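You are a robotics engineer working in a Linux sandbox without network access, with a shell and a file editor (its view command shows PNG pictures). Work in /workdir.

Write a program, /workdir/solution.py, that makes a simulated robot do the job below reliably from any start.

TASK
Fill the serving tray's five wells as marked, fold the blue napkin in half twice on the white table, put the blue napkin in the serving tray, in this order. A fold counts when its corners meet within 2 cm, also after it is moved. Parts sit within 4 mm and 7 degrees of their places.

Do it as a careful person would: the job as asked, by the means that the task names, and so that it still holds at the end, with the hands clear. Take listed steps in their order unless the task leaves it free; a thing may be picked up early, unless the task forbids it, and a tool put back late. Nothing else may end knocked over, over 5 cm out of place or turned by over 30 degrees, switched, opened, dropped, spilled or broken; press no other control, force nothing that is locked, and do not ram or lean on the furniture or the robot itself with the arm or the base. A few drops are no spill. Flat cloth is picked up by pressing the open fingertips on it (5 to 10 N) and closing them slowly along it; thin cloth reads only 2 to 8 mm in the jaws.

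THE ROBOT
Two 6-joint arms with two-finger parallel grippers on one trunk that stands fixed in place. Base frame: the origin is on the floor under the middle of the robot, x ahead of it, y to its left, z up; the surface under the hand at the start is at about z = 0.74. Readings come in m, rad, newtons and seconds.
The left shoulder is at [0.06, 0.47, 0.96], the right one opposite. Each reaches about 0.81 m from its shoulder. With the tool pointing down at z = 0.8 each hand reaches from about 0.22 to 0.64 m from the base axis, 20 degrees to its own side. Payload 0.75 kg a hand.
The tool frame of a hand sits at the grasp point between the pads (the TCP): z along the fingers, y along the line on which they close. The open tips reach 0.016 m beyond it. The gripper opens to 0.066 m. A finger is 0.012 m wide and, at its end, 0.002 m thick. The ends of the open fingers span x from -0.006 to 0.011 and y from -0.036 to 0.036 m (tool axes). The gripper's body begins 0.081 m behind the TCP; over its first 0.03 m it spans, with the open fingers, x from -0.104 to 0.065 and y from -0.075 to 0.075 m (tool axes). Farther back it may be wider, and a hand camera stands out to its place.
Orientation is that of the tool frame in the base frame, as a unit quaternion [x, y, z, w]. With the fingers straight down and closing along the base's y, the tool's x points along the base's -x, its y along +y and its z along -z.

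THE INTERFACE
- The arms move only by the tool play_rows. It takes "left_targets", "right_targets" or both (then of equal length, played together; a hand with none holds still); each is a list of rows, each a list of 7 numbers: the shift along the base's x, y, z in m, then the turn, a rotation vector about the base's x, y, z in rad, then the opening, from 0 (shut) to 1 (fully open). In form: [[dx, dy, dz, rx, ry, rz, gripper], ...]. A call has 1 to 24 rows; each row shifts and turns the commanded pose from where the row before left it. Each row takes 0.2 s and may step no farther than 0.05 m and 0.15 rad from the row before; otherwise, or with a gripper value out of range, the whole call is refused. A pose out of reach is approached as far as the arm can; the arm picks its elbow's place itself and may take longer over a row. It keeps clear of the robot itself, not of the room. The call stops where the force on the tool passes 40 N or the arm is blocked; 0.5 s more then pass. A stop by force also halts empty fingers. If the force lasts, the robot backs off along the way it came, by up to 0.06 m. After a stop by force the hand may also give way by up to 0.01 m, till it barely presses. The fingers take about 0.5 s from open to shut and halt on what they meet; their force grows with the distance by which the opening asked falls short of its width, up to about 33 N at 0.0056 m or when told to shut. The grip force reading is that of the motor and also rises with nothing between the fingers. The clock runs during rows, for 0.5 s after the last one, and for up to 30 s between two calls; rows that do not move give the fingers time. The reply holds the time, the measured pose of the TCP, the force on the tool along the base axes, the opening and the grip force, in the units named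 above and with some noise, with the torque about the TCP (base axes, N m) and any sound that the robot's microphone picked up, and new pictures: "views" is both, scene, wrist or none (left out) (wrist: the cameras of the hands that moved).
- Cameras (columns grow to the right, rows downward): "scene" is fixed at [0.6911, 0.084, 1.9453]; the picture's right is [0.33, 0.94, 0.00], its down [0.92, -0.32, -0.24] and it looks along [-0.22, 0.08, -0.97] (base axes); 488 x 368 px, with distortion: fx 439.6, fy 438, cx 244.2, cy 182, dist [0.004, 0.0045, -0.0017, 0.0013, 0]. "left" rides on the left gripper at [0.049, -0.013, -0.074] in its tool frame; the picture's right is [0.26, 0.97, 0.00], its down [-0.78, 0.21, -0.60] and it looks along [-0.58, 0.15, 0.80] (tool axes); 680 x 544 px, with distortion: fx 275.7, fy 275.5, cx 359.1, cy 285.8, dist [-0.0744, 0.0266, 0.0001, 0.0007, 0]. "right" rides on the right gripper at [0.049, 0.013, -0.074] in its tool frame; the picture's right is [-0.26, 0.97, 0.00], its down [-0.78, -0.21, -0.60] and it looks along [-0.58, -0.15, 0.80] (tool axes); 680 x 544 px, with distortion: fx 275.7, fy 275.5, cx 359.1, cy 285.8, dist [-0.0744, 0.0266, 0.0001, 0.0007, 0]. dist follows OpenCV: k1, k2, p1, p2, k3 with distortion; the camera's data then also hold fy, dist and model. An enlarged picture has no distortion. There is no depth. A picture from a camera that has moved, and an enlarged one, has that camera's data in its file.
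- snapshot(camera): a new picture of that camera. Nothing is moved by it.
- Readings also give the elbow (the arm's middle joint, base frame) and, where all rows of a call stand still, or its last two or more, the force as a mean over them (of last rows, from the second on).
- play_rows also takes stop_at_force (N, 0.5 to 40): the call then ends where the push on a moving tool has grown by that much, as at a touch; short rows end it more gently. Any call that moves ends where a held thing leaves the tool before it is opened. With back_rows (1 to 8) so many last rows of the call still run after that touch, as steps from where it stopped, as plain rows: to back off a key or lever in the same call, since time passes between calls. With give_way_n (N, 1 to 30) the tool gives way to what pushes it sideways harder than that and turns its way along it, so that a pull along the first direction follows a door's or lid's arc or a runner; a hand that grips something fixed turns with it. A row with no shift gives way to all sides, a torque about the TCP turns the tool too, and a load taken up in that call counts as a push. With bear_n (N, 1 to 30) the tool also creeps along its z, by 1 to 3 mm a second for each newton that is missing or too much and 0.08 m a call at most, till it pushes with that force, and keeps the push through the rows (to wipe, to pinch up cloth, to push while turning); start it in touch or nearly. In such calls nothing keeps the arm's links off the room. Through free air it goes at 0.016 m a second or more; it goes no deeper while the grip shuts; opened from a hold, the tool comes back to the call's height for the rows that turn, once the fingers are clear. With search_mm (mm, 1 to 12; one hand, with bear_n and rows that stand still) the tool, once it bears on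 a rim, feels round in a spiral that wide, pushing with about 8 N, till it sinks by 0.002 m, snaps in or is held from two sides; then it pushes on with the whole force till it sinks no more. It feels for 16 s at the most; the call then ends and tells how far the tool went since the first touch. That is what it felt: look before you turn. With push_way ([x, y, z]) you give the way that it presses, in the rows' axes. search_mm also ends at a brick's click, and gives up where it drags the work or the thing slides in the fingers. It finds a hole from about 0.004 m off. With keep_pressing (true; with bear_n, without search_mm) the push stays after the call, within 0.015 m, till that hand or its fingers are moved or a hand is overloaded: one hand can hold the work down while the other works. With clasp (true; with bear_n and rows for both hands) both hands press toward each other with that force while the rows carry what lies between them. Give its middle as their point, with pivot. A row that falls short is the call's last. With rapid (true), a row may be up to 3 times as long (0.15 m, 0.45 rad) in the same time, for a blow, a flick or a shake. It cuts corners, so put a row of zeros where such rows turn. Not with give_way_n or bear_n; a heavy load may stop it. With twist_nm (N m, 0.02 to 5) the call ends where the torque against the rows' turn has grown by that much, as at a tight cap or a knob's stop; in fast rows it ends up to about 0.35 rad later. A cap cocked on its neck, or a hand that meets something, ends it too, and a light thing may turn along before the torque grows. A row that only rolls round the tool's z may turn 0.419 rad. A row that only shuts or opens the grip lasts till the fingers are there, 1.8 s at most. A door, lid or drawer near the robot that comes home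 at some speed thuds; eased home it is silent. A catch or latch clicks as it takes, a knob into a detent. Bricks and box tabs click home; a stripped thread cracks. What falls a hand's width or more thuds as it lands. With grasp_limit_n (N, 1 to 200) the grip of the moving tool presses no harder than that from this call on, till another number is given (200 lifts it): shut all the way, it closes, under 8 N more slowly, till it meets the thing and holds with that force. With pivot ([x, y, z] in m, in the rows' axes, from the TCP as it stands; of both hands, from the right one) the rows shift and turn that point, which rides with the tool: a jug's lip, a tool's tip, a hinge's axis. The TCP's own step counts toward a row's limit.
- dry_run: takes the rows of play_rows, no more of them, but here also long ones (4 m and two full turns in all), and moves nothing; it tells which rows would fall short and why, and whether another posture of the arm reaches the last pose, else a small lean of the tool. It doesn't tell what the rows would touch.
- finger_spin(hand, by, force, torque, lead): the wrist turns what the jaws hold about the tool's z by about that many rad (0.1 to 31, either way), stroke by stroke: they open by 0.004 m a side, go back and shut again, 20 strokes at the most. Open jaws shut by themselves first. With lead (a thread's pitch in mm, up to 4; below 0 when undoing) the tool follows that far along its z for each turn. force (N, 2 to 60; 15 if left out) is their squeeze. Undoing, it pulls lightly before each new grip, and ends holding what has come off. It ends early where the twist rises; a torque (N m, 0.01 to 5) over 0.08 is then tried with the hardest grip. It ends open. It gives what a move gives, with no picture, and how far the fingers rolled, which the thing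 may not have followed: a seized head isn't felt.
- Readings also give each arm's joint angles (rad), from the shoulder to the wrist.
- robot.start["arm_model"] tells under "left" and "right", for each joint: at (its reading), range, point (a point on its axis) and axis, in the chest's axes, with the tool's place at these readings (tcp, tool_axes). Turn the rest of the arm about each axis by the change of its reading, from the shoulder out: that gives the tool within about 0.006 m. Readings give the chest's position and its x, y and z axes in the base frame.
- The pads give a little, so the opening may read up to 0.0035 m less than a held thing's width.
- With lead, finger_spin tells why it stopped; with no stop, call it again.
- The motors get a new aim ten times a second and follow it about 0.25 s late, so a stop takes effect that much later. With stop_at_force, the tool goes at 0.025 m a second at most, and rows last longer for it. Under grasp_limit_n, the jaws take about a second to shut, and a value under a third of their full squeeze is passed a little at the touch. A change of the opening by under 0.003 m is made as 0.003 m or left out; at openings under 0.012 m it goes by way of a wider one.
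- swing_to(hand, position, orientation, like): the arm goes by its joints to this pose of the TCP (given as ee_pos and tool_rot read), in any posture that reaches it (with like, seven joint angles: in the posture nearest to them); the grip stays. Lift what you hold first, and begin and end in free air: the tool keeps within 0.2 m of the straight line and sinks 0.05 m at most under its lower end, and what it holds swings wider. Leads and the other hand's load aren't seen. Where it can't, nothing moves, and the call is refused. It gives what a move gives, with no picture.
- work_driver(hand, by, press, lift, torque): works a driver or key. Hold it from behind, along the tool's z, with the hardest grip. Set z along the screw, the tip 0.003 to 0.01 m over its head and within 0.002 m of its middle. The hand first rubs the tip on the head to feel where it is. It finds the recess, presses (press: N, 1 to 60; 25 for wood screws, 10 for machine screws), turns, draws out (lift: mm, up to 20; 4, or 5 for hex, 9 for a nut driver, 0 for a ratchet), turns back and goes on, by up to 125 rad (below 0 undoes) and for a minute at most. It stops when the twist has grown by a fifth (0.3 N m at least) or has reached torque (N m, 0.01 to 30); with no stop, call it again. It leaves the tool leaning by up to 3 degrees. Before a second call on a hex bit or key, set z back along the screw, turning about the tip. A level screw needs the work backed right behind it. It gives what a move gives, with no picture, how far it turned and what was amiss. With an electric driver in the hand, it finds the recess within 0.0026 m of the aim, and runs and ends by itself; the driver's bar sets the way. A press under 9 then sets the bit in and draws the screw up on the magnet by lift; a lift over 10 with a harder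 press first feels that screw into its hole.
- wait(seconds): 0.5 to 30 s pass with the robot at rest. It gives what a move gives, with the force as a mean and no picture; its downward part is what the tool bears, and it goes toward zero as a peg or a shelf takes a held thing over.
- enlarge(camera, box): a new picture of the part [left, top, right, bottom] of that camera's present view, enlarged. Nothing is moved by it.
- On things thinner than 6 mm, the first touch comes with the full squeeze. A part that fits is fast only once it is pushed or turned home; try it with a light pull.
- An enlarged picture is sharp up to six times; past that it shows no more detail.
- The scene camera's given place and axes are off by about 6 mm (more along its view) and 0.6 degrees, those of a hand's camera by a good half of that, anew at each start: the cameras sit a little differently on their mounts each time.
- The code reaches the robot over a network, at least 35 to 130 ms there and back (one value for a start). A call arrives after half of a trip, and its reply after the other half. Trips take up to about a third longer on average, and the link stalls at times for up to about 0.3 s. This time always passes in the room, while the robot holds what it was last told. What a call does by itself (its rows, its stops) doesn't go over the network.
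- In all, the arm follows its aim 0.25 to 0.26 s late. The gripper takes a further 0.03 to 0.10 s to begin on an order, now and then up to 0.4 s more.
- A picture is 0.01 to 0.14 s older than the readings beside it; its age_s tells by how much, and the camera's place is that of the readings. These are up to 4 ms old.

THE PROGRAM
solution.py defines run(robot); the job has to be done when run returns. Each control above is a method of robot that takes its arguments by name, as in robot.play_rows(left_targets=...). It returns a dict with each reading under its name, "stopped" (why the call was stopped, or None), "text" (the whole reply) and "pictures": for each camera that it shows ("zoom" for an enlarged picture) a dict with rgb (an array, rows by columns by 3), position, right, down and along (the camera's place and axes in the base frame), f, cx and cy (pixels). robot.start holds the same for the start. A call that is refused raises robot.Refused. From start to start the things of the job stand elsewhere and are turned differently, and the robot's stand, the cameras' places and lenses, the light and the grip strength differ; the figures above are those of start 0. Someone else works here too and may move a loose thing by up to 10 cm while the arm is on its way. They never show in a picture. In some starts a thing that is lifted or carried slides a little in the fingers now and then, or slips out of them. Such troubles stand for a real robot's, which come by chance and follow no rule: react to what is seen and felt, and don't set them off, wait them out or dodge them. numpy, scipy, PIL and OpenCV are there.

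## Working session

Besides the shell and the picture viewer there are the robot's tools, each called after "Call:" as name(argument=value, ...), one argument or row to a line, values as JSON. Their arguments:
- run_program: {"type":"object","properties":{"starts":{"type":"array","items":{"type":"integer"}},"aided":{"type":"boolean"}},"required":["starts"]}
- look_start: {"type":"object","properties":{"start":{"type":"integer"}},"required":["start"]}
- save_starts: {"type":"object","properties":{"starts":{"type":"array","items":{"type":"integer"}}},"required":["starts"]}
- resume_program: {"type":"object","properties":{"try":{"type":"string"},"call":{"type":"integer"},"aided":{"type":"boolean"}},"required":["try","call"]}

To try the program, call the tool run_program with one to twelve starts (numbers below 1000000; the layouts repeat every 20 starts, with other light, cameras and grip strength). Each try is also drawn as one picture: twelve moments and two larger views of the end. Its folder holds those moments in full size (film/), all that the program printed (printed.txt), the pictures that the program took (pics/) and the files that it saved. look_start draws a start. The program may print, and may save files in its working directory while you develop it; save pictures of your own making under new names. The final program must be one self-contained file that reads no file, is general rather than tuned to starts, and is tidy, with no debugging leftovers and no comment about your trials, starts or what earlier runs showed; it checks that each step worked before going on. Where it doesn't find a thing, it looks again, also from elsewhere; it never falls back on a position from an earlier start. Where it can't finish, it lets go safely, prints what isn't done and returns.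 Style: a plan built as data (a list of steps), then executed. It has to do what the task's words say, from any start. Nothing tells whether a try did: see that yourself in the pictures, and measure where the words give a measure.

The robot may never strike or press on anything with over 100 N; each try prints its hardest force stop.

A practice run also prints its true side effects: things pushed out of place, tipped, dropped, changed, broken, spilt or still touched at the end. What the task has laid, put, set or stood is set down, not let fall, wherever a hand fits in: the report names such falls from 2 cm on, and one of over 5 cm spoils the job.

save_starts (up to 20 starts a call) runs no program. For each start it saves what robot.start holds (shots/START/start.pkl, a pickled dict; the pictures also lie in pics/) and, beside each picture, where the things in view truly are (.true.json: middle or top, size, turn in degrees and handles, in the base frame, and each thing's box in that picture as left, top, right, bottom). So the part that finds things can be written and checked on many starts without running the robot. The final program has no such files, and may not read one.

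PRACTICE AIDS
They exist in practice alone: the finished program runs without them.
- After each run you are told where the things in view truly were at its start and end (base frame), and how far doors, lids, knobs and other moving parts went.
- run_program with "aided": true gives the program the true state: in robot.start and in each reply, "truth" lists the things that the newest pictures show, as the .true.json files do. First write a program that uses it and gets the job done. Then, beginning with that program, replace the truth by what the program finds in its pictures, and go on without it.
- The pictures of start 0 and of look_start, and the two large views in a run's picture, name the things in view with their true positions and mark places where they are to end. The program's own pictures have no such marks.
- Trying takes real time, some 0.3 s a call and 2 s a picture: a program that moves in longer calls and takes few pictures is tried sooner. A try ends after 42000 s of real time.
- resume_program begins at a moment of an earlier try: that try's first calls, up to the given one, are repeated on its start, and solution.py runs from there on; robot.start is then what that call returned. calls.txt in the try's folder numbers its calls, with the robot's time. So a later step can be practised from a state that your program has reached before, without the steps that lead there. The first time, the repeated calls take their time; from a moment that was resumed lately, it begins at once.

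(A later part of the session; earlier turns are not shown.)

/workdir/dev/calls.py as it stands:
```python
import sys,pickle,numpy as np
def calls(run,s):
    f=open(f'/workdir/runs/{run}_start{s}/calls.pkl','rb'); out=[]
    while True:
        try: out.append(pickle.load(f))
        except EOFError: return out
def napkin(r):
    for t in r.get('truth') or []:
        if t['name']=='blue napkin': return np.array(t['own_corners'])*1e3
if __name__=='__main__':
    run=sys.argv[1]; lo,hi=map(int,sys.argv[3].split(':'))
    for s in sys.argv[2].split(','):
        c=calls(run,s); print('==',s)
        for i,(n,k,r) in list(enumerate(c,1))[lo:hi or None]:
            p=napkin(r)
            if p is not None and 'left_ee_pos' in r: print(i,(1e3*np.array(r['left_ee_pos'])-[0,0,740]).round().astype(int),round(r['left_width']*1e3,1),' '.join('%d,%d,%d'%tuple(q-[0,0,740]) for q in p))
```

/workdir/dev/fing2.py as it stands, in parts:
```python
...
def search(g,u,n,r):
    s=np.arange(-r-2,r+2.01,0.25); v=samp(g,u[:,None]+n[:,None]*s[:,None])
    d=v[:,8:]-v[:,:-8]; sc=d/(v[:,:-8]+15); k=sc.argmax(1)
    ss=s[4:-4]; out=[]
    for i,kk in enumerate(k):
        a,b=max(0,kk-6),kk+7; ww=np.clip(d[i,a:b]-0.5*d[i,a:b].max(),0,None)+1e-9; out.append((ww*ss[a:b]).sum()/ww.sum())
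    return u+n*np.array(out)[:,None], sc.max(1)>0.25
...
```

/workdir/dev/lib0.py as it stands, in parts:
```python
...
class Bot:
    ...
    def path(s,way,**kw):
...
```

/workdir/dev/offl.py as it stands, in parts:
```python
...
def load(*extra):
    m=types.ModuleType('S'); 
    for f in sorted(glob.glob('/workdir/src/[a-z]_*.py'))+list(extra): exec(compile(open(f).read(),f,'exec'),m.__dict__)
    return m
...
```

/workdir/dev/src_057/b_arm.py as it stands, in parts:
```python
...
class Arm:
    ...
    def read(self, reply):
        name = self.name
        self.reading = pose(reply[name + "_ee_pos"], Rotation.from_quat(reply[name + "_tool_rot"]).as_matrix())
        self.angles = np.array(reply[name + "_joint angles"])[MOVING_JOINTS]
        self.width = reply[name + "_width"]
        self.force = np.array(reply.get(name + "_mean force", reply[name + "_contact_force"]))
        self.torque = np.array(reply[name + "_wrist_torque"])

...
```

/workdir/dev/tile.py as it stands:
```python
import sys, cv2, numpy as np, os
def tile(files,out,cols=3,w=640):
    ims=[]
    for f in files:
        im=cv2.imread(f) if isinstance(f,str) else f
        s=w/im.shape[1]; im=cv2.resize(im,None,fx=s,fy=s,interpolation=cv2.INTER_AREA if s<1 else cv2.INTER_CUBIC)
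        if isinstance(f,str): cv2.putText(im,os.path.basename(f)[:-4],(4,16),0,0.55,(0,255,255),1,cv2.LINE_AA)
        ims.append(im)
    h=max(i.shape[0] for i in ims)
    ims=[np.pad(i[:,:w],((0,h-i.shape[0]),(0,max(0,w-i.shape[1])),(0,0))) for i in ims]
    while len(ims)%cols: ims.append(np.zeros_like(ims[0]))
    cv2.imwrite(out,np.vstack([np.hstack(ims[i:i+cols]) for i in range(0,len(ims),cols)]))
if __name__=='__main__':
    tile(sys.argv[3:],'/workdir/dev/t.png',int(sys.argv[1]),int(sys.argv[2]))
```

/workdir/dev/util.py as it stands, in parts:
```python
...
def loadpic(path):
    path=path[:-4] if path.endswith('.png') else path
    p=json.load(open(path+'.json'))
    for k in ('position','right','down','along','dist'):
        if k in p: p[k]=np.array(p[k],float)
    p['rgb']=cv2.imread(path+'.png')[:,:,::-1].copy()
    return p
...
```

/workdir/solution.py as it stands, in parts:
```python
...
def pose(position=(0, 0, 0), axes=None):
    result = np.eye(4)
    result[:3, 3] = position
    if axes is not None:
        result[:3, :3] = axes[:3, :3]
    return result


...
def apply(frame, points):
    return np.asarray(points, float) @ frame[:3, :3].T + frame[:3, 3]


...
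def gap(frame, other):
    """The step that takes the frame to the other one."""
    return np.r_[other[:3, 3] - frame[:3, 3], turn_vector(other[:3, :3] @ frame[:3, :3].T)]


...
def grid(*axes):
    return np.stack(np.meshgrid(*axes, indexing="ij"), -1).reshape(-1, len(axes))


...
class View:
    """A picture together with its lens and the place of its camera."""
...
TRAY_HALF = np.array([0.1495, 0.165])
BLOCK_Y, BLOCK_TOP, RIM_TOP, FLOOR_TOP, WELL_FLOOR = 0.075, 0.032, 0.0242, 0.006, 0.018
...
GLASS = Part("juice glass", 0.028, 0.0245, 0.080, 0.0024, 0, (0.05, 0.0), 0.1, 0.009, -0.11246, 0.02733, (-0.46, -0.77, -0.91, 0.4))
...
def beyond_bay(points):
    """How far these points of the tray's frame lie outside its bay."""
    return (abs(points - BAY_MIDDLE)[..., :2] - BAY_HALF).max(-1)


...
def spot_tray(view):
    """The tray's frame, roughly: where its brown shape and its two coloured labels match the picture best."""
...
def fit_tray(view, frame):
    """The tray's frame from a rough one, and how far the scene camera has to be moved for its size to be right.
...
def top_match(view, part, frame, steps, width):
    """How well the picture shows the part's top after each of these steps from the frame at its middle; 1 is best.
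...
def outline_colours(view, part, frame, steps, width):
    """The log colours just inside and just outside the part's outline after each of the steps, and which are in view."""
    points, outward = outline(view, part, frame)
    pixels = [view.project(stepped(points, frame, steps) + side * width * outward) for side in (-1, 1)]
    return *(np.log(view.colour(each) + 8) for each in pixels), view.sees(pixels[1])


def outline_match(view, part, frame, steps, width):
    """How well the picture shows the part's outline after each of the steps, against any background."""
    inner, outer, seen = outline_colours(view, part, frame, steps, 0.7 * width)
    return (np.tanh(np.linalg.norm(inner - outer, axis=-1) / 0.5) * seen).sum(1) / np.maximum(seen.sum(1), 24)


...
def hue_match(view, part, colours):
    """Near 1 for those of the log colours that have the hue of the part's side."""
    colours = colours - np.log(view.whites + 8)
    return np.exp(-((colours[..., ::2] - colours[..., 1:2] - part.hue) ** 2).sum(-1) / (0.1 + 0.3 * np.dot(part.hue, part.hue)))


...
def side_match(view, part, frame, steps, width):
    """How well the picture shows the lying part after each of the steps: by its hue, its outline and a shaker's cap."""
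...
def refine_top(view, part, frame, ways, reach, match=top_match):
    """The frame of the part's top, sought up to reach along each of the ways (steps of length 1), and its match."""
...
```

```bash
cd /workdir && grep -n "spotted juice" runs/058_start236/log.txt | head -4; cat src/d_tray_see.py; python3 dev/pic2.py 3 520 058:236:zoom:2,79,100
```

```text
21:    spotted juice glass spot_standing True 0.36 [538.6 285.9 826. ]
24:    spotted juice glass spot_lying True 0.35 [422.5 290.1 774. ]
25:    spotted juice glass spot_standing False 0.22 [278.7 548.7 820. ]
28:    spotted juice glass spot_lying False 0.26 [534.9 552.3 768. ]


# ---------------------------------------------------------------- seeing the tray and its parts

# The tray's frame lies on the table under its middle, with x along the row of wells and y toward that row.
TRAY_HALF = np.array([0.1495, 0.165])
BLOCK_Y, BLOCK_TOP, RIM_TOP, FLOOR_TOP, WELL_FLOOR = 0.075, 0.032, 0.0242, 0.006, 0.018
WELL_Y, LABEL_Y, LABEL_HALF = 0.1283, 0.087, np.array([0.02235, 0.00776])
BAY_MIDDLE, BAY_HALF = np.array([0.0, -0.0415, FLOOR_TOP]), np.array([0.141, 0.115])
TRAY_BOXES = np.array([[[-0.15, 0.073, 0], [0.15, 0.165, BLOCK_TOP]], [[-0.15, -0.165, 0], [0.15, -0.156, RIM_TOP]],
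                       [[-0.15, -0.165, 0], [-0.141, 0.075, RIM_TOP]], [[0.141, -0.165, 0], [0.15, 0.075, RIM_TOP]],
                       [[-0.15, -0.165, 0], [0.15, 0.165, FLOOR_TOP]]])
WELL_LOOK, SIDE_LOOK = (0.45, 0.5, 0.5, 0.0), (0.5, 0.75, 0.9, 0.5)
CORNER_SIGNS = np.array([[-1, -1], [1, -1], [1, 1], [-1, 1]])

# A part's top is a bright ring as wide as its wall, or a cap with holes; hue is log(red / green) and log(blue / green)
# there. It is held depth below its top. Its well lies behind the label with its name, which has the given look.
Part = namedtuple("Part", "name radius foot height wall holes hue contrast depth well_x well_radius label")
GLASS = Part("juice glass", 0.028, 0.0245, 0.080, 0.0024, 0, (0.05, 0.0), 0.1, 0.009, -0.11246, 0.02733, (-0.46, -0.77, -0.91, 0.4))
DIP = Part("dip pot", 0.025, 0.0215, 0.046, 0.003, 0, (-0.4, -0.3), 0.3, 0.003, -0.04316, 0.02436, (0.09, -0.54, -0.36, 0.25))
BUTTER = Part("butter pot", 0.0215, 0.018, 0.042, 0.003, 0, (0.15, -0.9), 0.3, 0.003, 0.02012, 0.02084, (-0.64, -0.76, -0.15, 0.35))
SALT = Part("salt shaker", 0.013, 0.013, 0.0535, 0.0, 6, (0.03, 0.0), 0.4, 0.011, 0.07341, 0.01531, (-0.69, -0.91, -1.03, 0.45))
PEPPER = Part("pepper shaker", 0.013, 0.013, 0.0535, 0.0, 3, (0.03, 0.0), 0.4, 0.011, 0.12135, 0.01518, (0.6, 0.43, 0.3, 0.0))
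PARTS = (BUTTER, DIP, SALT, PEPPER, GLASS)
HOLE_RING, CAP_RISE = 0.0055, 0.0012
ROLLING_WAYS = np.eye(6)[[0, 1, 5]] * [1, 1, 1, 30, 30, 30]
FAINT_MATCH, LEAST_MATCH, FAIR_MATCH, SURE_MATCH, WHITE_SHARE = 0.22, 0.3, 0.38, 0.68, 0.8


def ring(count):
    angles = np.arange(count) * 2 * np.pi / count
    return np.stack([np.cos(angles), np.sin(angles), 0 * angles], 1)


def standing(part, ground, yaw, slant=0.0):
    """The frame of the part's top when it stands at this point, slanting toward yaw."""
    axes = turn(UP * yaw) @ turn(Y * slant)
    return pose(ground + UP * part.foot * np.sin(slant) + axes[:, 2] * part.height, axes)


def lying(part, ground, yaw):
    """The frame of the part's top when it lies on its side over this point, with its top toward yaw."""
    axes = turn(UP * yaw) @ turn(Y * np.arctan2(part.height, part.radius - part.foot))
    return pose(ground + UP * (part.radius + part.foot) / 2 + axes[:, 2] * part.height / 2, axes)


def lies(top):
    return top[2, 2] < 0.85


def box_distance(points, boxes):
    beyond = np.maximum(boxes[:, 0] - points[:, None], points[:, None] - boxes[:, 1])
    return np.linalg.norm(np.maximum(beyond, 0), axis=2).min()


def ground_height(points):
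    """How high a part stands at these places in the tray's frame: on the table, in the bay, on the block or in a well."""
    on_tray = (abs(points[:, :2]) < TRAY_HALF).all(1)
    in_well = np.min([np.hypot(points[:, 0] - part.well_x, points[:, 1] - WELL_Y) for part in PARTS], 0) < 0.012
    return np.select([in_well, on_tray & (points[:, 1] > BLOCK_Y), on_tray], [WELL_FLOOR + 0.003, BLOCK_TOP, FLOOR_TOP], 0.0)


def beyond_bay(points):
    """How far these points of the tray's frame lie outside its bay."""
    return (abs(points - BAY_MIDDLE)[..., :2] - BAY_HALF).max(-1)


def propped(part, top, tray):
    """The frame of the lying part's top if, with its foot in the bay, it rests on whatever edge it reaches across."""
    local = inverse(tray) @ top
    foot, yaw = axis_points(part, local)[2], heading(local[:3, 2])
    if beyond_bay(foot) > -0.5 * part.foot:
        return top
    underside = np.linspace([part.foot, 0, -part.height], [part.radius, 0, -0.004], 20)
    for slant in np.arange(np.arctan2(part.height, part.radius - part.foot), 0.6, -0.035):
        local = standing(part, np.r_[foot[:2], FLOOR_TOP], yaw, slant)
        if box_distance(apply(local, underside), TRAY_BOXES[:4]) > 0:
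            break
    return tray @ local


def axis_points(part, top):
    """The top, middle and foot of the part."""
    return apply(top, np.outer([0, -0.5, -1], UP * part.height))


def tray_edges(eye):
    """The tray's edges as seen from this point, all in the tray's frame."""
    edges = Edges()
    for part in PARTS:
        edges += Edges.circle([part.well_x, WELL_Y, BLOCK_TOP], part.well_radius, WELL_LOOK, 24)
        corners = np.c_[[part.well_x, LABEL_Y] + CORNER_SIGNS * LABEL_HALF, [BLOCK_TOP] * 4]
        for index, count in enumerate((11, 4, 11, 4)):
            edges += Edges.line(corners[index], corners[(index + 1) % 4], part.label, count)
    x, y = TRAY_HALF
    corners = np.array([[-x, -y], [x, -y], [x, BLOCK_Y], [x, y], [-x, y], [-x, BLOCK_Y]])
    for start, end in zip(corners, np.roll(corners, -1, 0)):
        facing = np.cross([*(end - start), 0], UP)[:2] @ (eye[:2] - start) > 0
        height = 0 if facing else BLOCK_TOP if min(start[1], end[1]) >= BLOCK_Y else RIM_TOP
        edges += Edges.line([*start, height], [*end, height], SIDE_LOOK, int(np.linalg.norm(end - start) / 0.008))
    return edges


def spot_tray(view):
    """The tray's frame, roughly: where its brown shape and its two coloured labels match the picture best."""
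    plan = Map(view, (0.0, -0.6), (1.1, 0.85), TABLE_Z + RIM_TOP, 0.005)
    red, green, blue = np.moveaxis(np.log(plan.shade + 0.03), -1, 0)
    brown = np.clip((red - blue - 0.15) / 0.15, 0, 1) * (green < -0.6) * (red > green)
    layers = np.dstack([brown, blue > -0.4, green - red > 0.25, (green - blue > 0.5) & (green > -0.8)]).astype(np.float32)
    offsets = np.arange(-48, 49) * plan.cell
    options = []
    for yaw in np.radians(np.arange(0, 360, 4)):
        local = (grid(offsets, offsets, [0]) @ turn(UP * yaw)).reshape(len(offsets), len(offsets), 3)[..., :2]
        beyond = (abs(local) - TRAY_HALF).max(-1)
        labels = [(abs(local - [part.well_x, LABEL_Y]) < LABEL_HALF + 0.002).all(-1) for part in (DIP, BUTTER)]
        shapes = [beyond < 0, (beyond > 0) & (beyond < 0.02), *labels]
        template = np.dstack([shape * weight / shape.sum() for shape, weight in zip(shapes, (3, 1, 0.6, 0.6))])
        _, score, _, cell = cv2.minMaxLoc(cv2.matchTemplate(layers, template.astype(np.float32), cv2.TM_CCORR))
        options.append((score, yaw, plan.place(np.add(cell, 48))[0]))
    _, yaw, middle = max(options, key=lambda option: option[0])
    return flat(middle, yaw)


def fit_tray(view, frame):
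    """The tray's frame from a rough one, and how far the scene camera has to be moved for its size to be right.

    None if the tray is not there.
    """
    camera = inverse(frame) @ view.camera
    edges, shifts = tray_edges(camera[:3, 3]), np.arange(-0.018, 0.0181, 0.003)
    rough = best_camera(view, edges, camera, np.zeros(3), grid(shifts, shifts, [0], [0], [0], 4 * shifts), 3)
    steps = np.c_[np.eye(6)[:, [0, 1, 5]] * [0.01, 0.01, 0.05], np.r_[0.015 * unit(rough[:3, 3]), 0, 0, 0]]
    fit = Fit(view, lambda x: edges, lambda x: nudged(rough, steps @ x, np.zeros(3)), np.zeros(4), (5, 3, 3))
    note("tray fit", fit.count, round(fit.share, 2), 1e3 * steps @ fit.x)
    if fit.share < 0.45:
        return None
    frame = view.camera @ inverse(nudged(rough, steps[:, :3] @ fit.x[:3], np.zeros(3)))
    return frame, frame[:3, :3] @ steps[:3, 3] * fit.x[3]


def circle_colours(view, frame, steps, radii, count):
    """The log colours on circles round the frame's origin after each of the steps, and where the second is in view."""
    circles = (np.reshape(radii, (-1, 1, 1)) * ring(count)).reshape(-1, 3) @ frame[:3, :3].T
    points = frame[:3, 3] + steps[:, None, :3] + circles + np.cross(steps[:, None, 3:], circles)
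    pixels = view.project(points).reshape(len(steps), len(radii), count, 2)
    return np.log(view.colour(pixels) + 8), view.sees(pixels[:, 1])


def top_match(view, part, frame, steps, width):
    """How well the picture shows the part's top after each of these steps from the frame at its middle; 1 is best.

    The top is lighter than what lies beside it, unless that is white.
    """
    radii = part.radius + np.array([-width, width, width - part.wall, -width - part.wall][:4 if part.wall else 2])
    colours, seen = circle_colours(view, frame, steps, radii, 36)
    hues = colours[:, 0, :, ::2] - colours[:, 0, :, 1:2]
    light = colours[..., 1:].mean(-1) if part.hue[1] > -0.1 else colours[..., 1]
    rises = (light[:, ::2] - light[:, 1::2]) * np.where(colours[:, 1::2].min(-1) > np.log(WHITE_SHARE * view.white), -1, 1)
    rise = np.maximum(np.tanh(rises / part.contrast), -0.4).mean(1)
    return (rise * np.exp(-((hues - part.hue) ** 2).sum(-1) / 0.3) * seen).sum(1) / np.maximum(seen.sum(1), 22)


def outline(view, part, frame, count=48):
    """Points round the part as the camera sees it with its top at the frame, and the directions that lead out of it."""
    rims = apply(frame, np.r_[part.radius * ring(32), part.foot * ring(32) - UP * part.height])
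    hull = rims[cv2.convexHull(view.project(rims).astype(np.float32), returnPoints=False)[:, 0]]
    hull = np.r_[hull, hull[:1]]
    ways = np.r_[0, np.cumsum(np.linalg.norm(np.diff(view.project(hull), axis=0), axis=1))]
    points = np.stack([np.interp(np.arange(count) * ways[-1] / count, ways, values) for values in hull.T], 1)
    return points, unit(np.cross(np.roll(points, -1, 0) - np.roll(points, 1, 0), points - view.camera[:3, 3]))


def stepped(points, frame, steps):
    """The points after each of these small steps of the frame."""
    return points + steps[:, None, :3] + np.cross(steps[:, None, 3:], points - frame[:3, 3])


def outline_colours(view, part, frame, steps, width):
    """The log colours just inside and just outside the part's outline after each of the steps, and which are in view."""
    points, outward = outline(view, part, frame)
    pixels = [view.project(stepped(points, frame, steps) + side * width * outward) for side in (-1, 1)]
    return *(np.log(view.colour(each) + 8) for each in pixels), view.sees(pixels[1])


def outline_match(view, part, frame, steps, width):
    """How well the picture shows the part's outline after each of the steps, against any background."""
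    inner, outer, seen = outline_colours(view, part, frame, steps, 0.7 * width)
    return (np.tanh(np.linalg.norm(inner - outer, axis=-1) / 0.5) * seen).sum(1) / np.maximum(seen.sum(1), 24)


def shows_top(view, part, top):
    """Whether the camera sees enough of the part's top to place it; a cap that is seen nearly edge-on does not do."""
    return part.wall or unit(view.camera[:3, 3] - top[:3, 3]) @ top[:3, 2] > 0.4


def close_match(view, part, frame, steps, width):
    """Like top_match, but from near by: by both edges of a rim, or by the holes in a cap."""
    if part.wall:
        radii = part.radius + 0.45 * np.array([width, -width] * 2) - [0, 0, part.wall, part.wall]
        colours, _ = circle_colours(view, frame, steps, radii, 48)
        return np.tanh(np.linalg.norm(colours[:, ::2] - colours[:, 1::2], axis=-1) / (2 * part.contrast)).mean((1, 2))
    colours, _ = circle_colours(view, frame @ pose(UP * CAP_RISE), steps, HOLE_RING + np.array([0, -0.002, 0.002]), 48)
    light = colours.mean(-1)
    dark = np.tanh((light[:, 1:].min(1) - light[:, 0]) / 0.5)
    dark -= np.maximum(np.roll(dark, 3, 1), np.roll(dark, -3, 1)).clip(0)
    return dark.clip(0).reshape(len(steps), part.holes, -1).mean(1).max(1)


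def hue_match(view, part, colours):
    """Near 1 for those of the log colours that have the hue of the part's side."""
    colours = colours - np.log(view.whites + 8)
    return np.exp(-((colours[..., ::2] - colours[..., 1:2] - part.hue) ** 2).sum(-1) / (0.1 + 0.3 * np.dot(part.hue, part.hue)))


def side_points(view, part, top, angles, depths):
    """Points on the part's side, at these angles from where it faces the camera and these depths below its top."""
    facing = heading(apply(inverse(top), view.camera[:3, 3]))
    return apply(top, [part.foot * level(facing + angle) - UP * depth for angle in angles for depth in depths])


def side_match(view, part, frame, steps, width):
    """How well the picture shows the lying part after each of the steps: by its hue, its outline and a shaker's cap."""
    inner, outer, _ = outline_colours(view, part, frame, steps, width + 0.002)
    change = inner - outer - 0.85 * (inner - outer).mean(-1, keepdims=True)
    depths = np.r_[0.003, 0.006, np.linspace(0.3, 0.85, 4) * part.height]
    points = side_points(view, part, frame, np.linspace(-0.8, 0.8, 5), depths)
    colours = np.log(view.colour(view.project(stepped(points, frame, steps))) + 8).reshape(len(steps), 5, -1, 3)
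    score = np.sqrt(hue_match(view, part, colours).mean((1, 2)))
    score *= (np.tanh(np.linalg.norm(change, axis=-1) / 0.2) * np.sqrt(hue_match(view, part, inner))).mean(1)
    if part.holes:
        light = np.quantile(colours[..., 1], 0.3, axis=1) - np.log(view.white)
        cap, side = light[:, :2].mean(1), light[:, 2:].mean(1)
        apart = np.tanh((side + 0.65) / 0.25)
        score *= (0.8 + 0.2 * np.tanh(np.sign(apart) * (side - cap) / 0.3)) * (0.5 + 0.5 * abs(apart))
    return score


def refine_top(view, part, frame, ways, reach, match=top_match):
    """The frame of the part's top, sought up to reach along each of the ways (steps of length 1), and its match."""
    for spacing, width in ((0.0015 if match is top_match else 0.001, 0.0014), (0.0004, 0.001), (0.00015, 0.0008)):
        offsets = spacing * np.arange(-round(reach / spacing), round(reach / spacing) + 1)
        steps = grid(*[offsets] * len(ways)) @ ways
        scores = match(view, part, frame, steps, width)
        frame, reach = nudged(frame, steps[scores.argmax()]), spacing
    return frame, scores.max()


def side_light(views, part, top):
    """How light the part's side is, from the pictures that show it; lying, it is better lit and gleams along its middle."""
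    lights, weights = [], []
    for view in views:
        eye = apply(inverse(top), view.camera[:3, 3])
        angles = (-0.7, 0.7) if lies(top) else (0.0,)
        pixels = view.project(side_points(view, part, top, angles, np.linspace(0.02, 0.04, 6)))
        lights.append(view.colour(pixels)[:, 2].reshape(-1, 6).mean(1).min() / view.white / len(angles))
        weights.append(view.sees(pixels).all() * np.clip((np.hypot(*eye[:2]) - part.radius) / np.linalg.norm(eye), 0, 0.37))
    return np.average(lights, weights=np.square(weights) + 1e-9)


def cap_contrast(view, part, top):
    """How much a shaker's side just below its top differs from that farther down, as it does at the cap."""
    points = side_points(view, part, top, np.linspace(-0.9, 0.9, 7), (0.0035, 0.006, 0.013, 0.016))
    light = np.log(view.colour(view.project(points))[:, 1] + 8).reshape(7, 2, 2).mean(2)
    return np.median(abs(light[:, 0] - light[:, 1]))


def refine_lying(view, part, top, tray, reach):
    """The frame of the top of the part that lies about there, its match, and how well its taper or its cap fits."""
    for _ in range(4):
        top, match = refine_top(view, part, top, ROLLING_WAYS, reach, side_match)
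        resting = propped(part, top, tray)
        if abs(resting[2, 2] - top[2, 2]) < 0.06:
            break
        top = resting
    fine, fit = refine_top(view, part, top, ROLLING_WAYS, 0.003, outline_match)
    return fine, match, cap_contrast(view, part, top) + cap_contrast(view, part, fine) if part.holes else fit


def refine_either_way(view, part, top, tray, reach):
    """The same if the part may also lie the other way round; it has to be seen from its side."""
    ends = axis_points(part, top)
    reversed_top = lying(part, np.r_[ends[1, :2], ends[:, 2].min() - part.foot], heading(-top[:3, 2]))
    tops, matches, fits = zip(*[refine_lying(view, part, guess, tray, reach) for guess in (top, reversed_top)])
    note("ends", [(round(float(e), 2), round(float(m), 2), round(np.degrees(heading(t[:3, 2]))), round(np.degrees(np.arccos(t[2, 2])))) for e, t, m in zip(fits, tops, matches)])
    return tops[np.argmax(fits)], max(matches), max(fits)


def spot_standing(view, part, tray, places):
    """The frame of the part's top where it seems most to stand at one of the places, and its match."""
    off_rim = abs((abs(apply(inverse(tray), places)[:, :2]) - TRAY_HALF).max(1) + 0.0045) > 0.0045 + 0.7 * part.foot
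    frame, steps = pose(UP * part.height), np.c_[places, 0 * places][off_rim]
    scores = np.concatenate([top_match(view, part, frame, chunk, 0.0015) for chunk in np.array_split(steps, 20)])
    top, match = refine_top(view, part, nudged(frame, steps[scores.argmax()]), np.eye(6)[:2], 0.003)
    return top, (match + scores.max()) / 2


def spot_lying(view, part, tray, places):
    """The same for a part that lies on its side; its match is lowered to compare with that of a standing one."""
    colours = np.log(view.colour(view.project(places + UP * part.radius), 3) + 8)
    places = places[np.argsort(-hue_match(view, part, colours))[:max(1, (hue_match(view, part, colours) > 0.4).sum())]]
    guesses, middle = [], view.on_plane(view.size / 2, TABLE_Z)[0]
    for yaw in np.radians(np.arange(0, 360, 15)):
        chunks = np.array_split(np.c_[places - middle, 0 * places], len(places) // 500 + 1)
        scores = np.concatenate([side_match(view, part, lying(part, middle, yaw), chunk, 0.002) for chunk in chunks])
        guesses.append((scores.max(), places[scores.argmax()], yaw))
    options = [refine_either_way(view, part, lying(part, place, yaw), tray, 0.005)
               for _, place, yaw in sorted(guesses, key=lambda guess: -guess[0])[:2]]
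    top, match, _ = max(options, key=lambda option: option[1])
    return top, match - (0.18 if part.wall else 0.08)


def spot_part(view, part, tray, others, mistakes):
    """The frame of the part's top on or near the tray, clear of the tops of the others; None if it is not seen.

    A find outside the bay counts for less, and so does one that is like an earlier mistake.
    """
    best = (LEAST_MATCH, None)
    for in_bay in (True, False):
        for spot, spacing in ((spot_standing, 0.002), (spot_lying, 0.004)):
            offsets = np.arange(-0.24, 0.24, spacing)
            places = grid(offsets, offsets, [0])
            places = places[(beyond_bay(places) < -0.5 * part.foot) == in_bay]
            places = apply(tray, places + np.outer(ground_height(places), UP))
            for other, top in others.items():
                for point in axis_points(other, top)[:, :2]:
                    places = places[np.linalg.norm(places[:, :2] - point, axis=1) > 0.9 * (part.radius + other.radius)]
            top, match = spot(view, part, tray, places)
            local = inverse(tray) @ top
            beyond = beyond_bay(axis_points(part, local))
            match -= 0.1 * (beyond.max() > 0.004 if local[2, 2] < 0.15 else beyond[2] > -0.5 * part.foot)
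            match -= 0.15 * sum(lies(each) == lies(top) and np.linalg.norm(gap(each, local)[:2]) < 0.01 for each in mistakes)
            note("spotted", part.name, spot.__name__, in_bay, round(match, 2), 1e3 * top[:3, 3])
            best = max(best, (match, top), key=lambda option: option[0])
            if best[0] > SURE_MATCH:
                return best[1]
    return best[1]
```

View /workdir/dev/t.png

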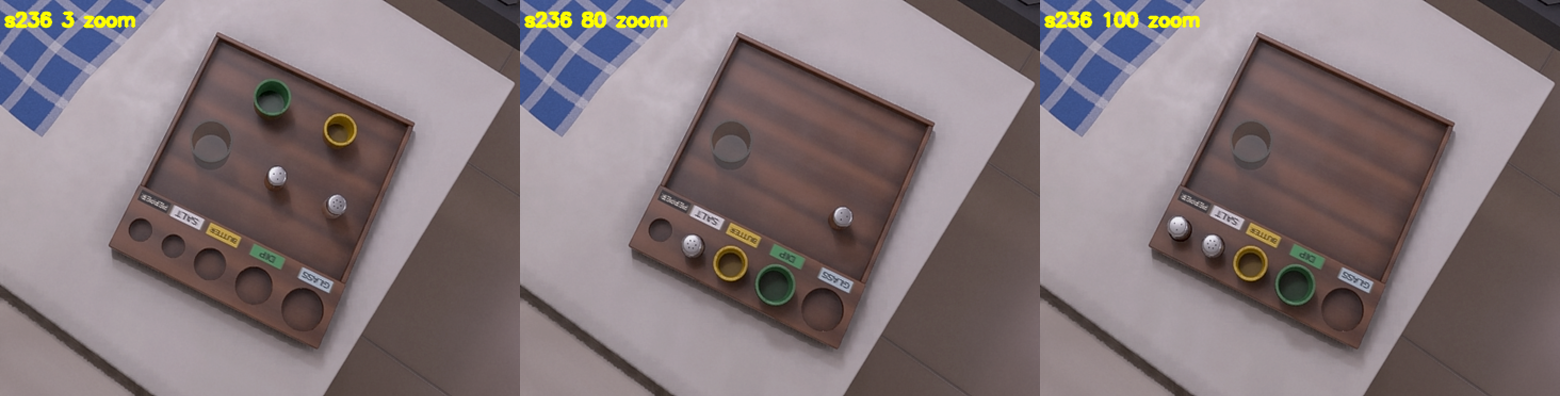

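```bash
cd /workdir && ls shots | wc -l; ls shots | head -100 | tr '\n' ' '; cat > dev/t88.py <<'EOF'
"""collects the first zoom picture of the tray of each start, with the true glass place"""
import re,glob,sys,runpy,pickle,os; sys.path.insert(0,'dev')
import numpy as np, json
from util import loadpic
M=runpy.run_path('solution.py'); globals().update({k:v for k,v in M.items() if not k.startswith('__')})
out={}
for d in sorted(glob.glob('/workdir/runs/0[2-9]*_start*'),reverse=True):
    s=int(d.split('start')[-1])
    if s in out: continue
    z=sorted(glob.glob(d+'/pics/*_zoom.png'))[:1]; sc=sorted(glob.glob(d+'/pics/*_scene.png'))[1:2]
    if not z or not sc: continue
    try:
        rough=spot_tray(View(loadpic(sc[0]))); view=View(loadpic(z[0])); found=fit_tray(view,rough)
    except Exception as e: print(s,e); continue
    if found is None: print(s,'no tray',d); continue
    out[s]=(z[0],found[0],found[1])
pickle.dump(out,open('dev/trays.pkl','wb')); print(len(out))
EOF
python3 dev/t88.py 2>&1 | grep -v "tray fit" | tail
```

```text
32
0 1 10 11 12 13 14 15 16 17 18 19 2 3 4 40 41 43 44 46 47 49 5 50 54 57 58 59 6 7 8 9 122
```

```bash
cd /workdir && cat > dev/t89.py <<'EOF'
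"""glass cues at the true place and the best false place in the bay"""
import sys,runpy,pickle,os; sys.path.insert(0,'dev')
import numpy as np
from util import loadpic
M=runpy.run_path('solution.py'); globals().update({k:v for k,v in M.items() if not k.startswith('__')})
np.set_printoptions(precision=2)
D=pickle.load(open('dev/trays.pkl','rb')); R=[]
for s,(f,tray,shift) in sorted(D.items()):
    view=View(loadpic(f)); view.camera[:3,3]+=shift
    top=pose(apply(tray,[0.0845,-0.0105,FLOOR_TOP+GLASS.height]))
    t,m=refine_top(view,GLASS,top,np.eye(6)[:2],0.003)
    z=np.zeros((1,6)); inner,outer,_=outline_colours(view,GLASS,t,z,0.003); w=np.log(view.whites+8)
    hue=lambda c:np.median(((c-w)[...,::2]-(c-w)[...,1:2]).reshape(-1,2),0)
    R.append(np.r_[s,m,top_match(view,GLASS,t,z,0.0015),side_match(view,GLASS,t,z,0.0014),outline_match(view,GLASS,t,z,0.0014),hue(inner),hue(outer),np.median((inner-outer)[...,1]),view.white,1e3*gap(top,t)[:2]])
R=np.array(R); print('s top top15 side outline hue_in hue_out dlight white off'); print(R[np.argsort(R[:,1])][:14]); print(np.percentile(R,[0,5,50,95,100],axis=0))
EOF
python3 dev/t89.py
```

```text
s top top15 side outline hue_in hue_out dlight white off
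[[236.     0.37   0.36   0.38   0.16   0.05  -0.05   0.14  -0.04  -0.13 160.    -0.55  -0.8 ]
 [ 81.     0.46   0.52   0.41   0.15   0.1   -0.07   0.19  -0.07  -0.03 195.     0.    -0.7 ]
 [  4.     0.46   0.46   0.4    0.15   0.07  -0.06   0.16  -0.05  -0.1  179.    -0.4   -1.25]
 [131.     0.47   0.56   0.51   0.25   0.1   -0.08   0.23  -0.12   0.06 166.    -2.3   -0.55]
 [ 78.     0.47   0.51   0.4    0.14   0.06  -0.05   0.15  -0.04  -0.08 180.    -0.4   -0.1 ]
 [ 41.     0.48   0.54   0.36   0.13   0.06  -0.06   0.15  -0.05  -0.07 166.    -0.95  -0.7 ]
 [  3.     0.49   0.5    0.39   0.15   0.07  -0.06   0.15  -0.04  -0.08 192.     0.55  -0.4 ]
 [200.     0.53   0.63   0.53   0.28   0.08  -0.05   0.22  -0.11   0.09 174.    -1.75  -0.65]
 [202.     0.55   0.64   0.44   0.25   0.08  -0.06   0.18  -0.08   0.03 188.    -0.25  -0.4 ]
 [206.     0.55   0.61   0.49   0.23   0.12  -0.07   0.24  -0.11  -0.03 216.    -0.55  -0.15]
 [  2.     0.57   0.68   0.49   0.22   0.07  -0.05   0.2   -0.08   0.02 175.     0.55  -0.1 ]
 [105.     0.58   0.64   0.53   0.29   0.13  -0.07   0.27  -0.1    0.04 203.    -0.8    0.25]
 [  6.     0.58   0.64   0.5    0.24   0.08  -0.07   0.19  -0.1   -0.02 169.     0.85  -0.8 ]
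 [ 36.     0.59   0.64   0.41   0.22   0.08  -0.06   0.17  -0.07  -0.02 196.    -0.1   -1.65]]
[[  0.     0.37   0.36   0.36   0.13   0.05  -0.08   0.14  -0.17  -0.13 160.    -2.3   -2.3 ]
 [  6.05   0.49   0.56   0.41   0.21   0.06  -0.07   0.18  -0.15  -0.05 169.    -1.5   -1.35]
 [ 82.     0.74   0.79   0.64   0.37   0.08  -0.05   0.25  -0.11   0.06 196.     0.    -0.4 ]
 [231.95   0.86   0.91   0.75   0.47   0.11  -0.03   0.29  -0.05   0.15 234.8    1.09   0.95]
 [239.     0.89   0.92   0.8    0.54   0.18  -0.01   0.35  -0.01   0.21 255.     2.5    1.65]]
```

```bash
cd /workdir && cat > dev/t90.py <<'EOF'
"""glass cues at the true place and the best false place in the bay"""
import sys,runpy,pickle,os; sys.path.insert(0,'dev')
import numpy as np
from util import loadpic
M=runpy.run_path('solution.py'); globals().update({k:v for k,v in M.items() if not k.startswith('__')})
np.set_printoptions(precision=2)
def tint(view,part,frame,steps,width):
    inner,outer,seen=outline_colours(view,part,frame,steps,width+0.0015)
    change=outer-inner
    return (np.tanh((change[...,0]-change[...,1:].mean(-1))/0.08)*hue_match(view,part,inner)).mean(1)
D=pickle.load(open('dev/trays.pkl','rb')); R=[]
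pick=[236,81,4,131,78,41,3,200,202,206,2,105,6,36]+list(D)[::6]
for s in pick:
    f,tray,shift=D[s]
    view=View(loadpic(f)); view.camera[:3,3]+=shift
    o=np.arange(-0.24,0.24,0.003); places=grid(o,o,[0]); places=places[beyond_bay(places)<-0.5*GLASS.foot]
    places=places[abs((abs(places[:,:2])-TRAY_HALF).max(1)+0.0045)>0.0045+0.7*GLASS.foot]
    for p,r in (((0.0425,-0.102),0.025),((-0.058,-0.103),0.0215),((-0.096,-0.011),0.013),((-0.011,-0.009),0.013)): places=places[np.linalg.norm(places[:,:2]-p,axis=1)>0.9*(r+0.028)]
    d=np.linalg.norm(places[:,:2]-[0.0845,-0.0105],axis=1); near=d<0.005; far=d>0.012
    frame=pose(apply(tray,[0,0,FLOOR_TOP+GLASS.height])); steps=np.c_[places@tray[:3,:3].T,0*places]
    a=top_match(view,GLASS,frame,steps,0.0015); b=top_match(view,GLASS._replace(contrast=0.05),frame,steps,0.0015); c=tint(view,GLASS,frame,steps,0.0015)
    R.append([s]+[v[m].max() for v in (a,b,c,(a+c)/2) for m in (near,far,d>0.04)])
R=np.array(R); print('s | top | low contrast | tint | mean   (true, false, far false)'); print(R[:14]); print(np.percentile(R,[0,50,100],axis=0))
EOF
python3 dev/t90.py
```

```text
s | top | low contrast | tint | mean   (true, false, far false)
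[[236.     0.31   0.33   0.33   0.36   0.36   0.36   0.58   0.45   0.22   0.44   0.27   0.18]
 [ 81.     0.32   0.31   0.31   0.37   0.35   0.35   0.68   0.5    0.2    0.47   0.29   0.13]
 [  4.     0.35   0.37   0.37   0.44   0.43   0.43   0.62   0.47   0.21   0.47   0.29   0.15]
 [131.     0.48   0.35   0.35   0.55   0.39   0.39   0.77   0.38   0.37   0.62   0.29   0.29]
 [ 78.     0.47   0.3    0.3    0.6    0.34   0.34   0.72   0.45   0.28   0.59   0.29   0.16]
 [ 41.     0.42   0.3    0.3    0.57   0.36   0.36   0.62   0.5    0.29   0.52   0.32   0.18]
 [  3.     0.38   0.37   0.37   0.42   0.41   0.41   0.62   0.51   0.26   0.44   0.31   0.19]
 [200.     0.61   0.38   0.38   0.73   0.47   0.47   0.88   0.41   0.29   0.75   0.27   0.27]
 [202.     0.46   0.35   0.35   0.62   0.44   0.44   0.76   0.43   0.27   0.61   0.26   0.23]
 [206.     0.55   0.31   0.31   0.66   0.38   0.38   0.8    0.35   0.16   0.68   0.22   0.12]
 [  2.     0.45   0.35   0.35   0.58   0.42   0.42   0.77   0.39   0.31   0.61   0.27   0.27]
 [105.     0.6    0.32   0.32   0.72   0.37   0.37   0.76   0.39   0.35   0.68   0.26   0.26]
 [  6.     0.42   0.29   0.29   0.54   0.32   0.32   0.73   0.4    0.31   0.57   0.29   0.29]
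 [ 36.     0.44   0.32   0.32   0.57   0.39   0.39   0.7    0.49   0.29   0.54   0.29   0.2 ]]
[[  2.     0.31   0.27   0.27   0.36   0.31   0.31   0.58   0.31   0.16   0.44   0.2    0.12]
 [ 78.     0.53   0.32   0.32   0.61   0.38   0.38   0.82   0.38   0.28   0.68   0.28   0.2 ]
 [239.     0.76   0.38   0.38   0.84   0.47   0.47   0.93   0.51   0.4    0.79   0.32   0.3 ]]
```

```bash
cd /workdir && cat > dev/t91.py <<'EOF'
"""tilts of the parts while the napkin is towed"""
import re,glob,sys,os; sys.path.insert(0,'dev')
from calls import *
for d in sorted(glob.glob('/workdir/runs/0[3-9]*_start*')):
    try: t=open(d+'/log.txt').read()
    except OSError: continue
    if 'SPREAD END' not in t or 'JOB' in t or 'STEP stand the juice' not in t: continue
    run,s=os.path.basename(d).split('_start'); C=calls(run,s); n=int(re.search(r'STEP lay the napkin in the tray (\d+)',t).group(1)); T={}
    for i,(nm,k,r) in list(enumerate(C,1))[n:]:
        for x in r.get('truth') or []:
            if 'tilt' in x and re.search('glass|pot|shaker',x['name']) and not re.search('label|well',x['name']): T.setdefault(x['name'].split()[-2],[]).append(x['tilt'])
    if int(s)%20 in (7,14) or any(max(v)>1 for v in T.values()): print(run,s,int(s)%20,{k:(max(v),v[-1]) for k,v in T.items() if max(v)>0})
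EOF
python3 dev/t91.py; python3 dev/pic2.py 3 520 058:227:zoom:132,144 058:227:scene:139
```

```text
033 0 0 {'salt': (90, 90)}
033 10 10 {'pepper': (90, 90)}
036 14 14 {}
036 3 3 {'pepper': (90, 90)}
036 7 7 {'salt': (2, 0)}
039 43 3 {'pepper': (90, 90)}
039 47 7 {'salt': (26, 26)}
039 54 14 {}
043 63 3 {'pepper': (90, 90)}
043 67 7 {}
043 74 14 {}
054 125 5 {'butter': (39, 39)}
054 127 7 {}
054 134 14 {}
054 154 14 {'salt': (180, 180)}
056 207 7 {}
057 214 14 {}
058 227 7 {'salt': (25, 25)}
058 234 14 {}
058 236 16 {'juice': (89, 89)}
```

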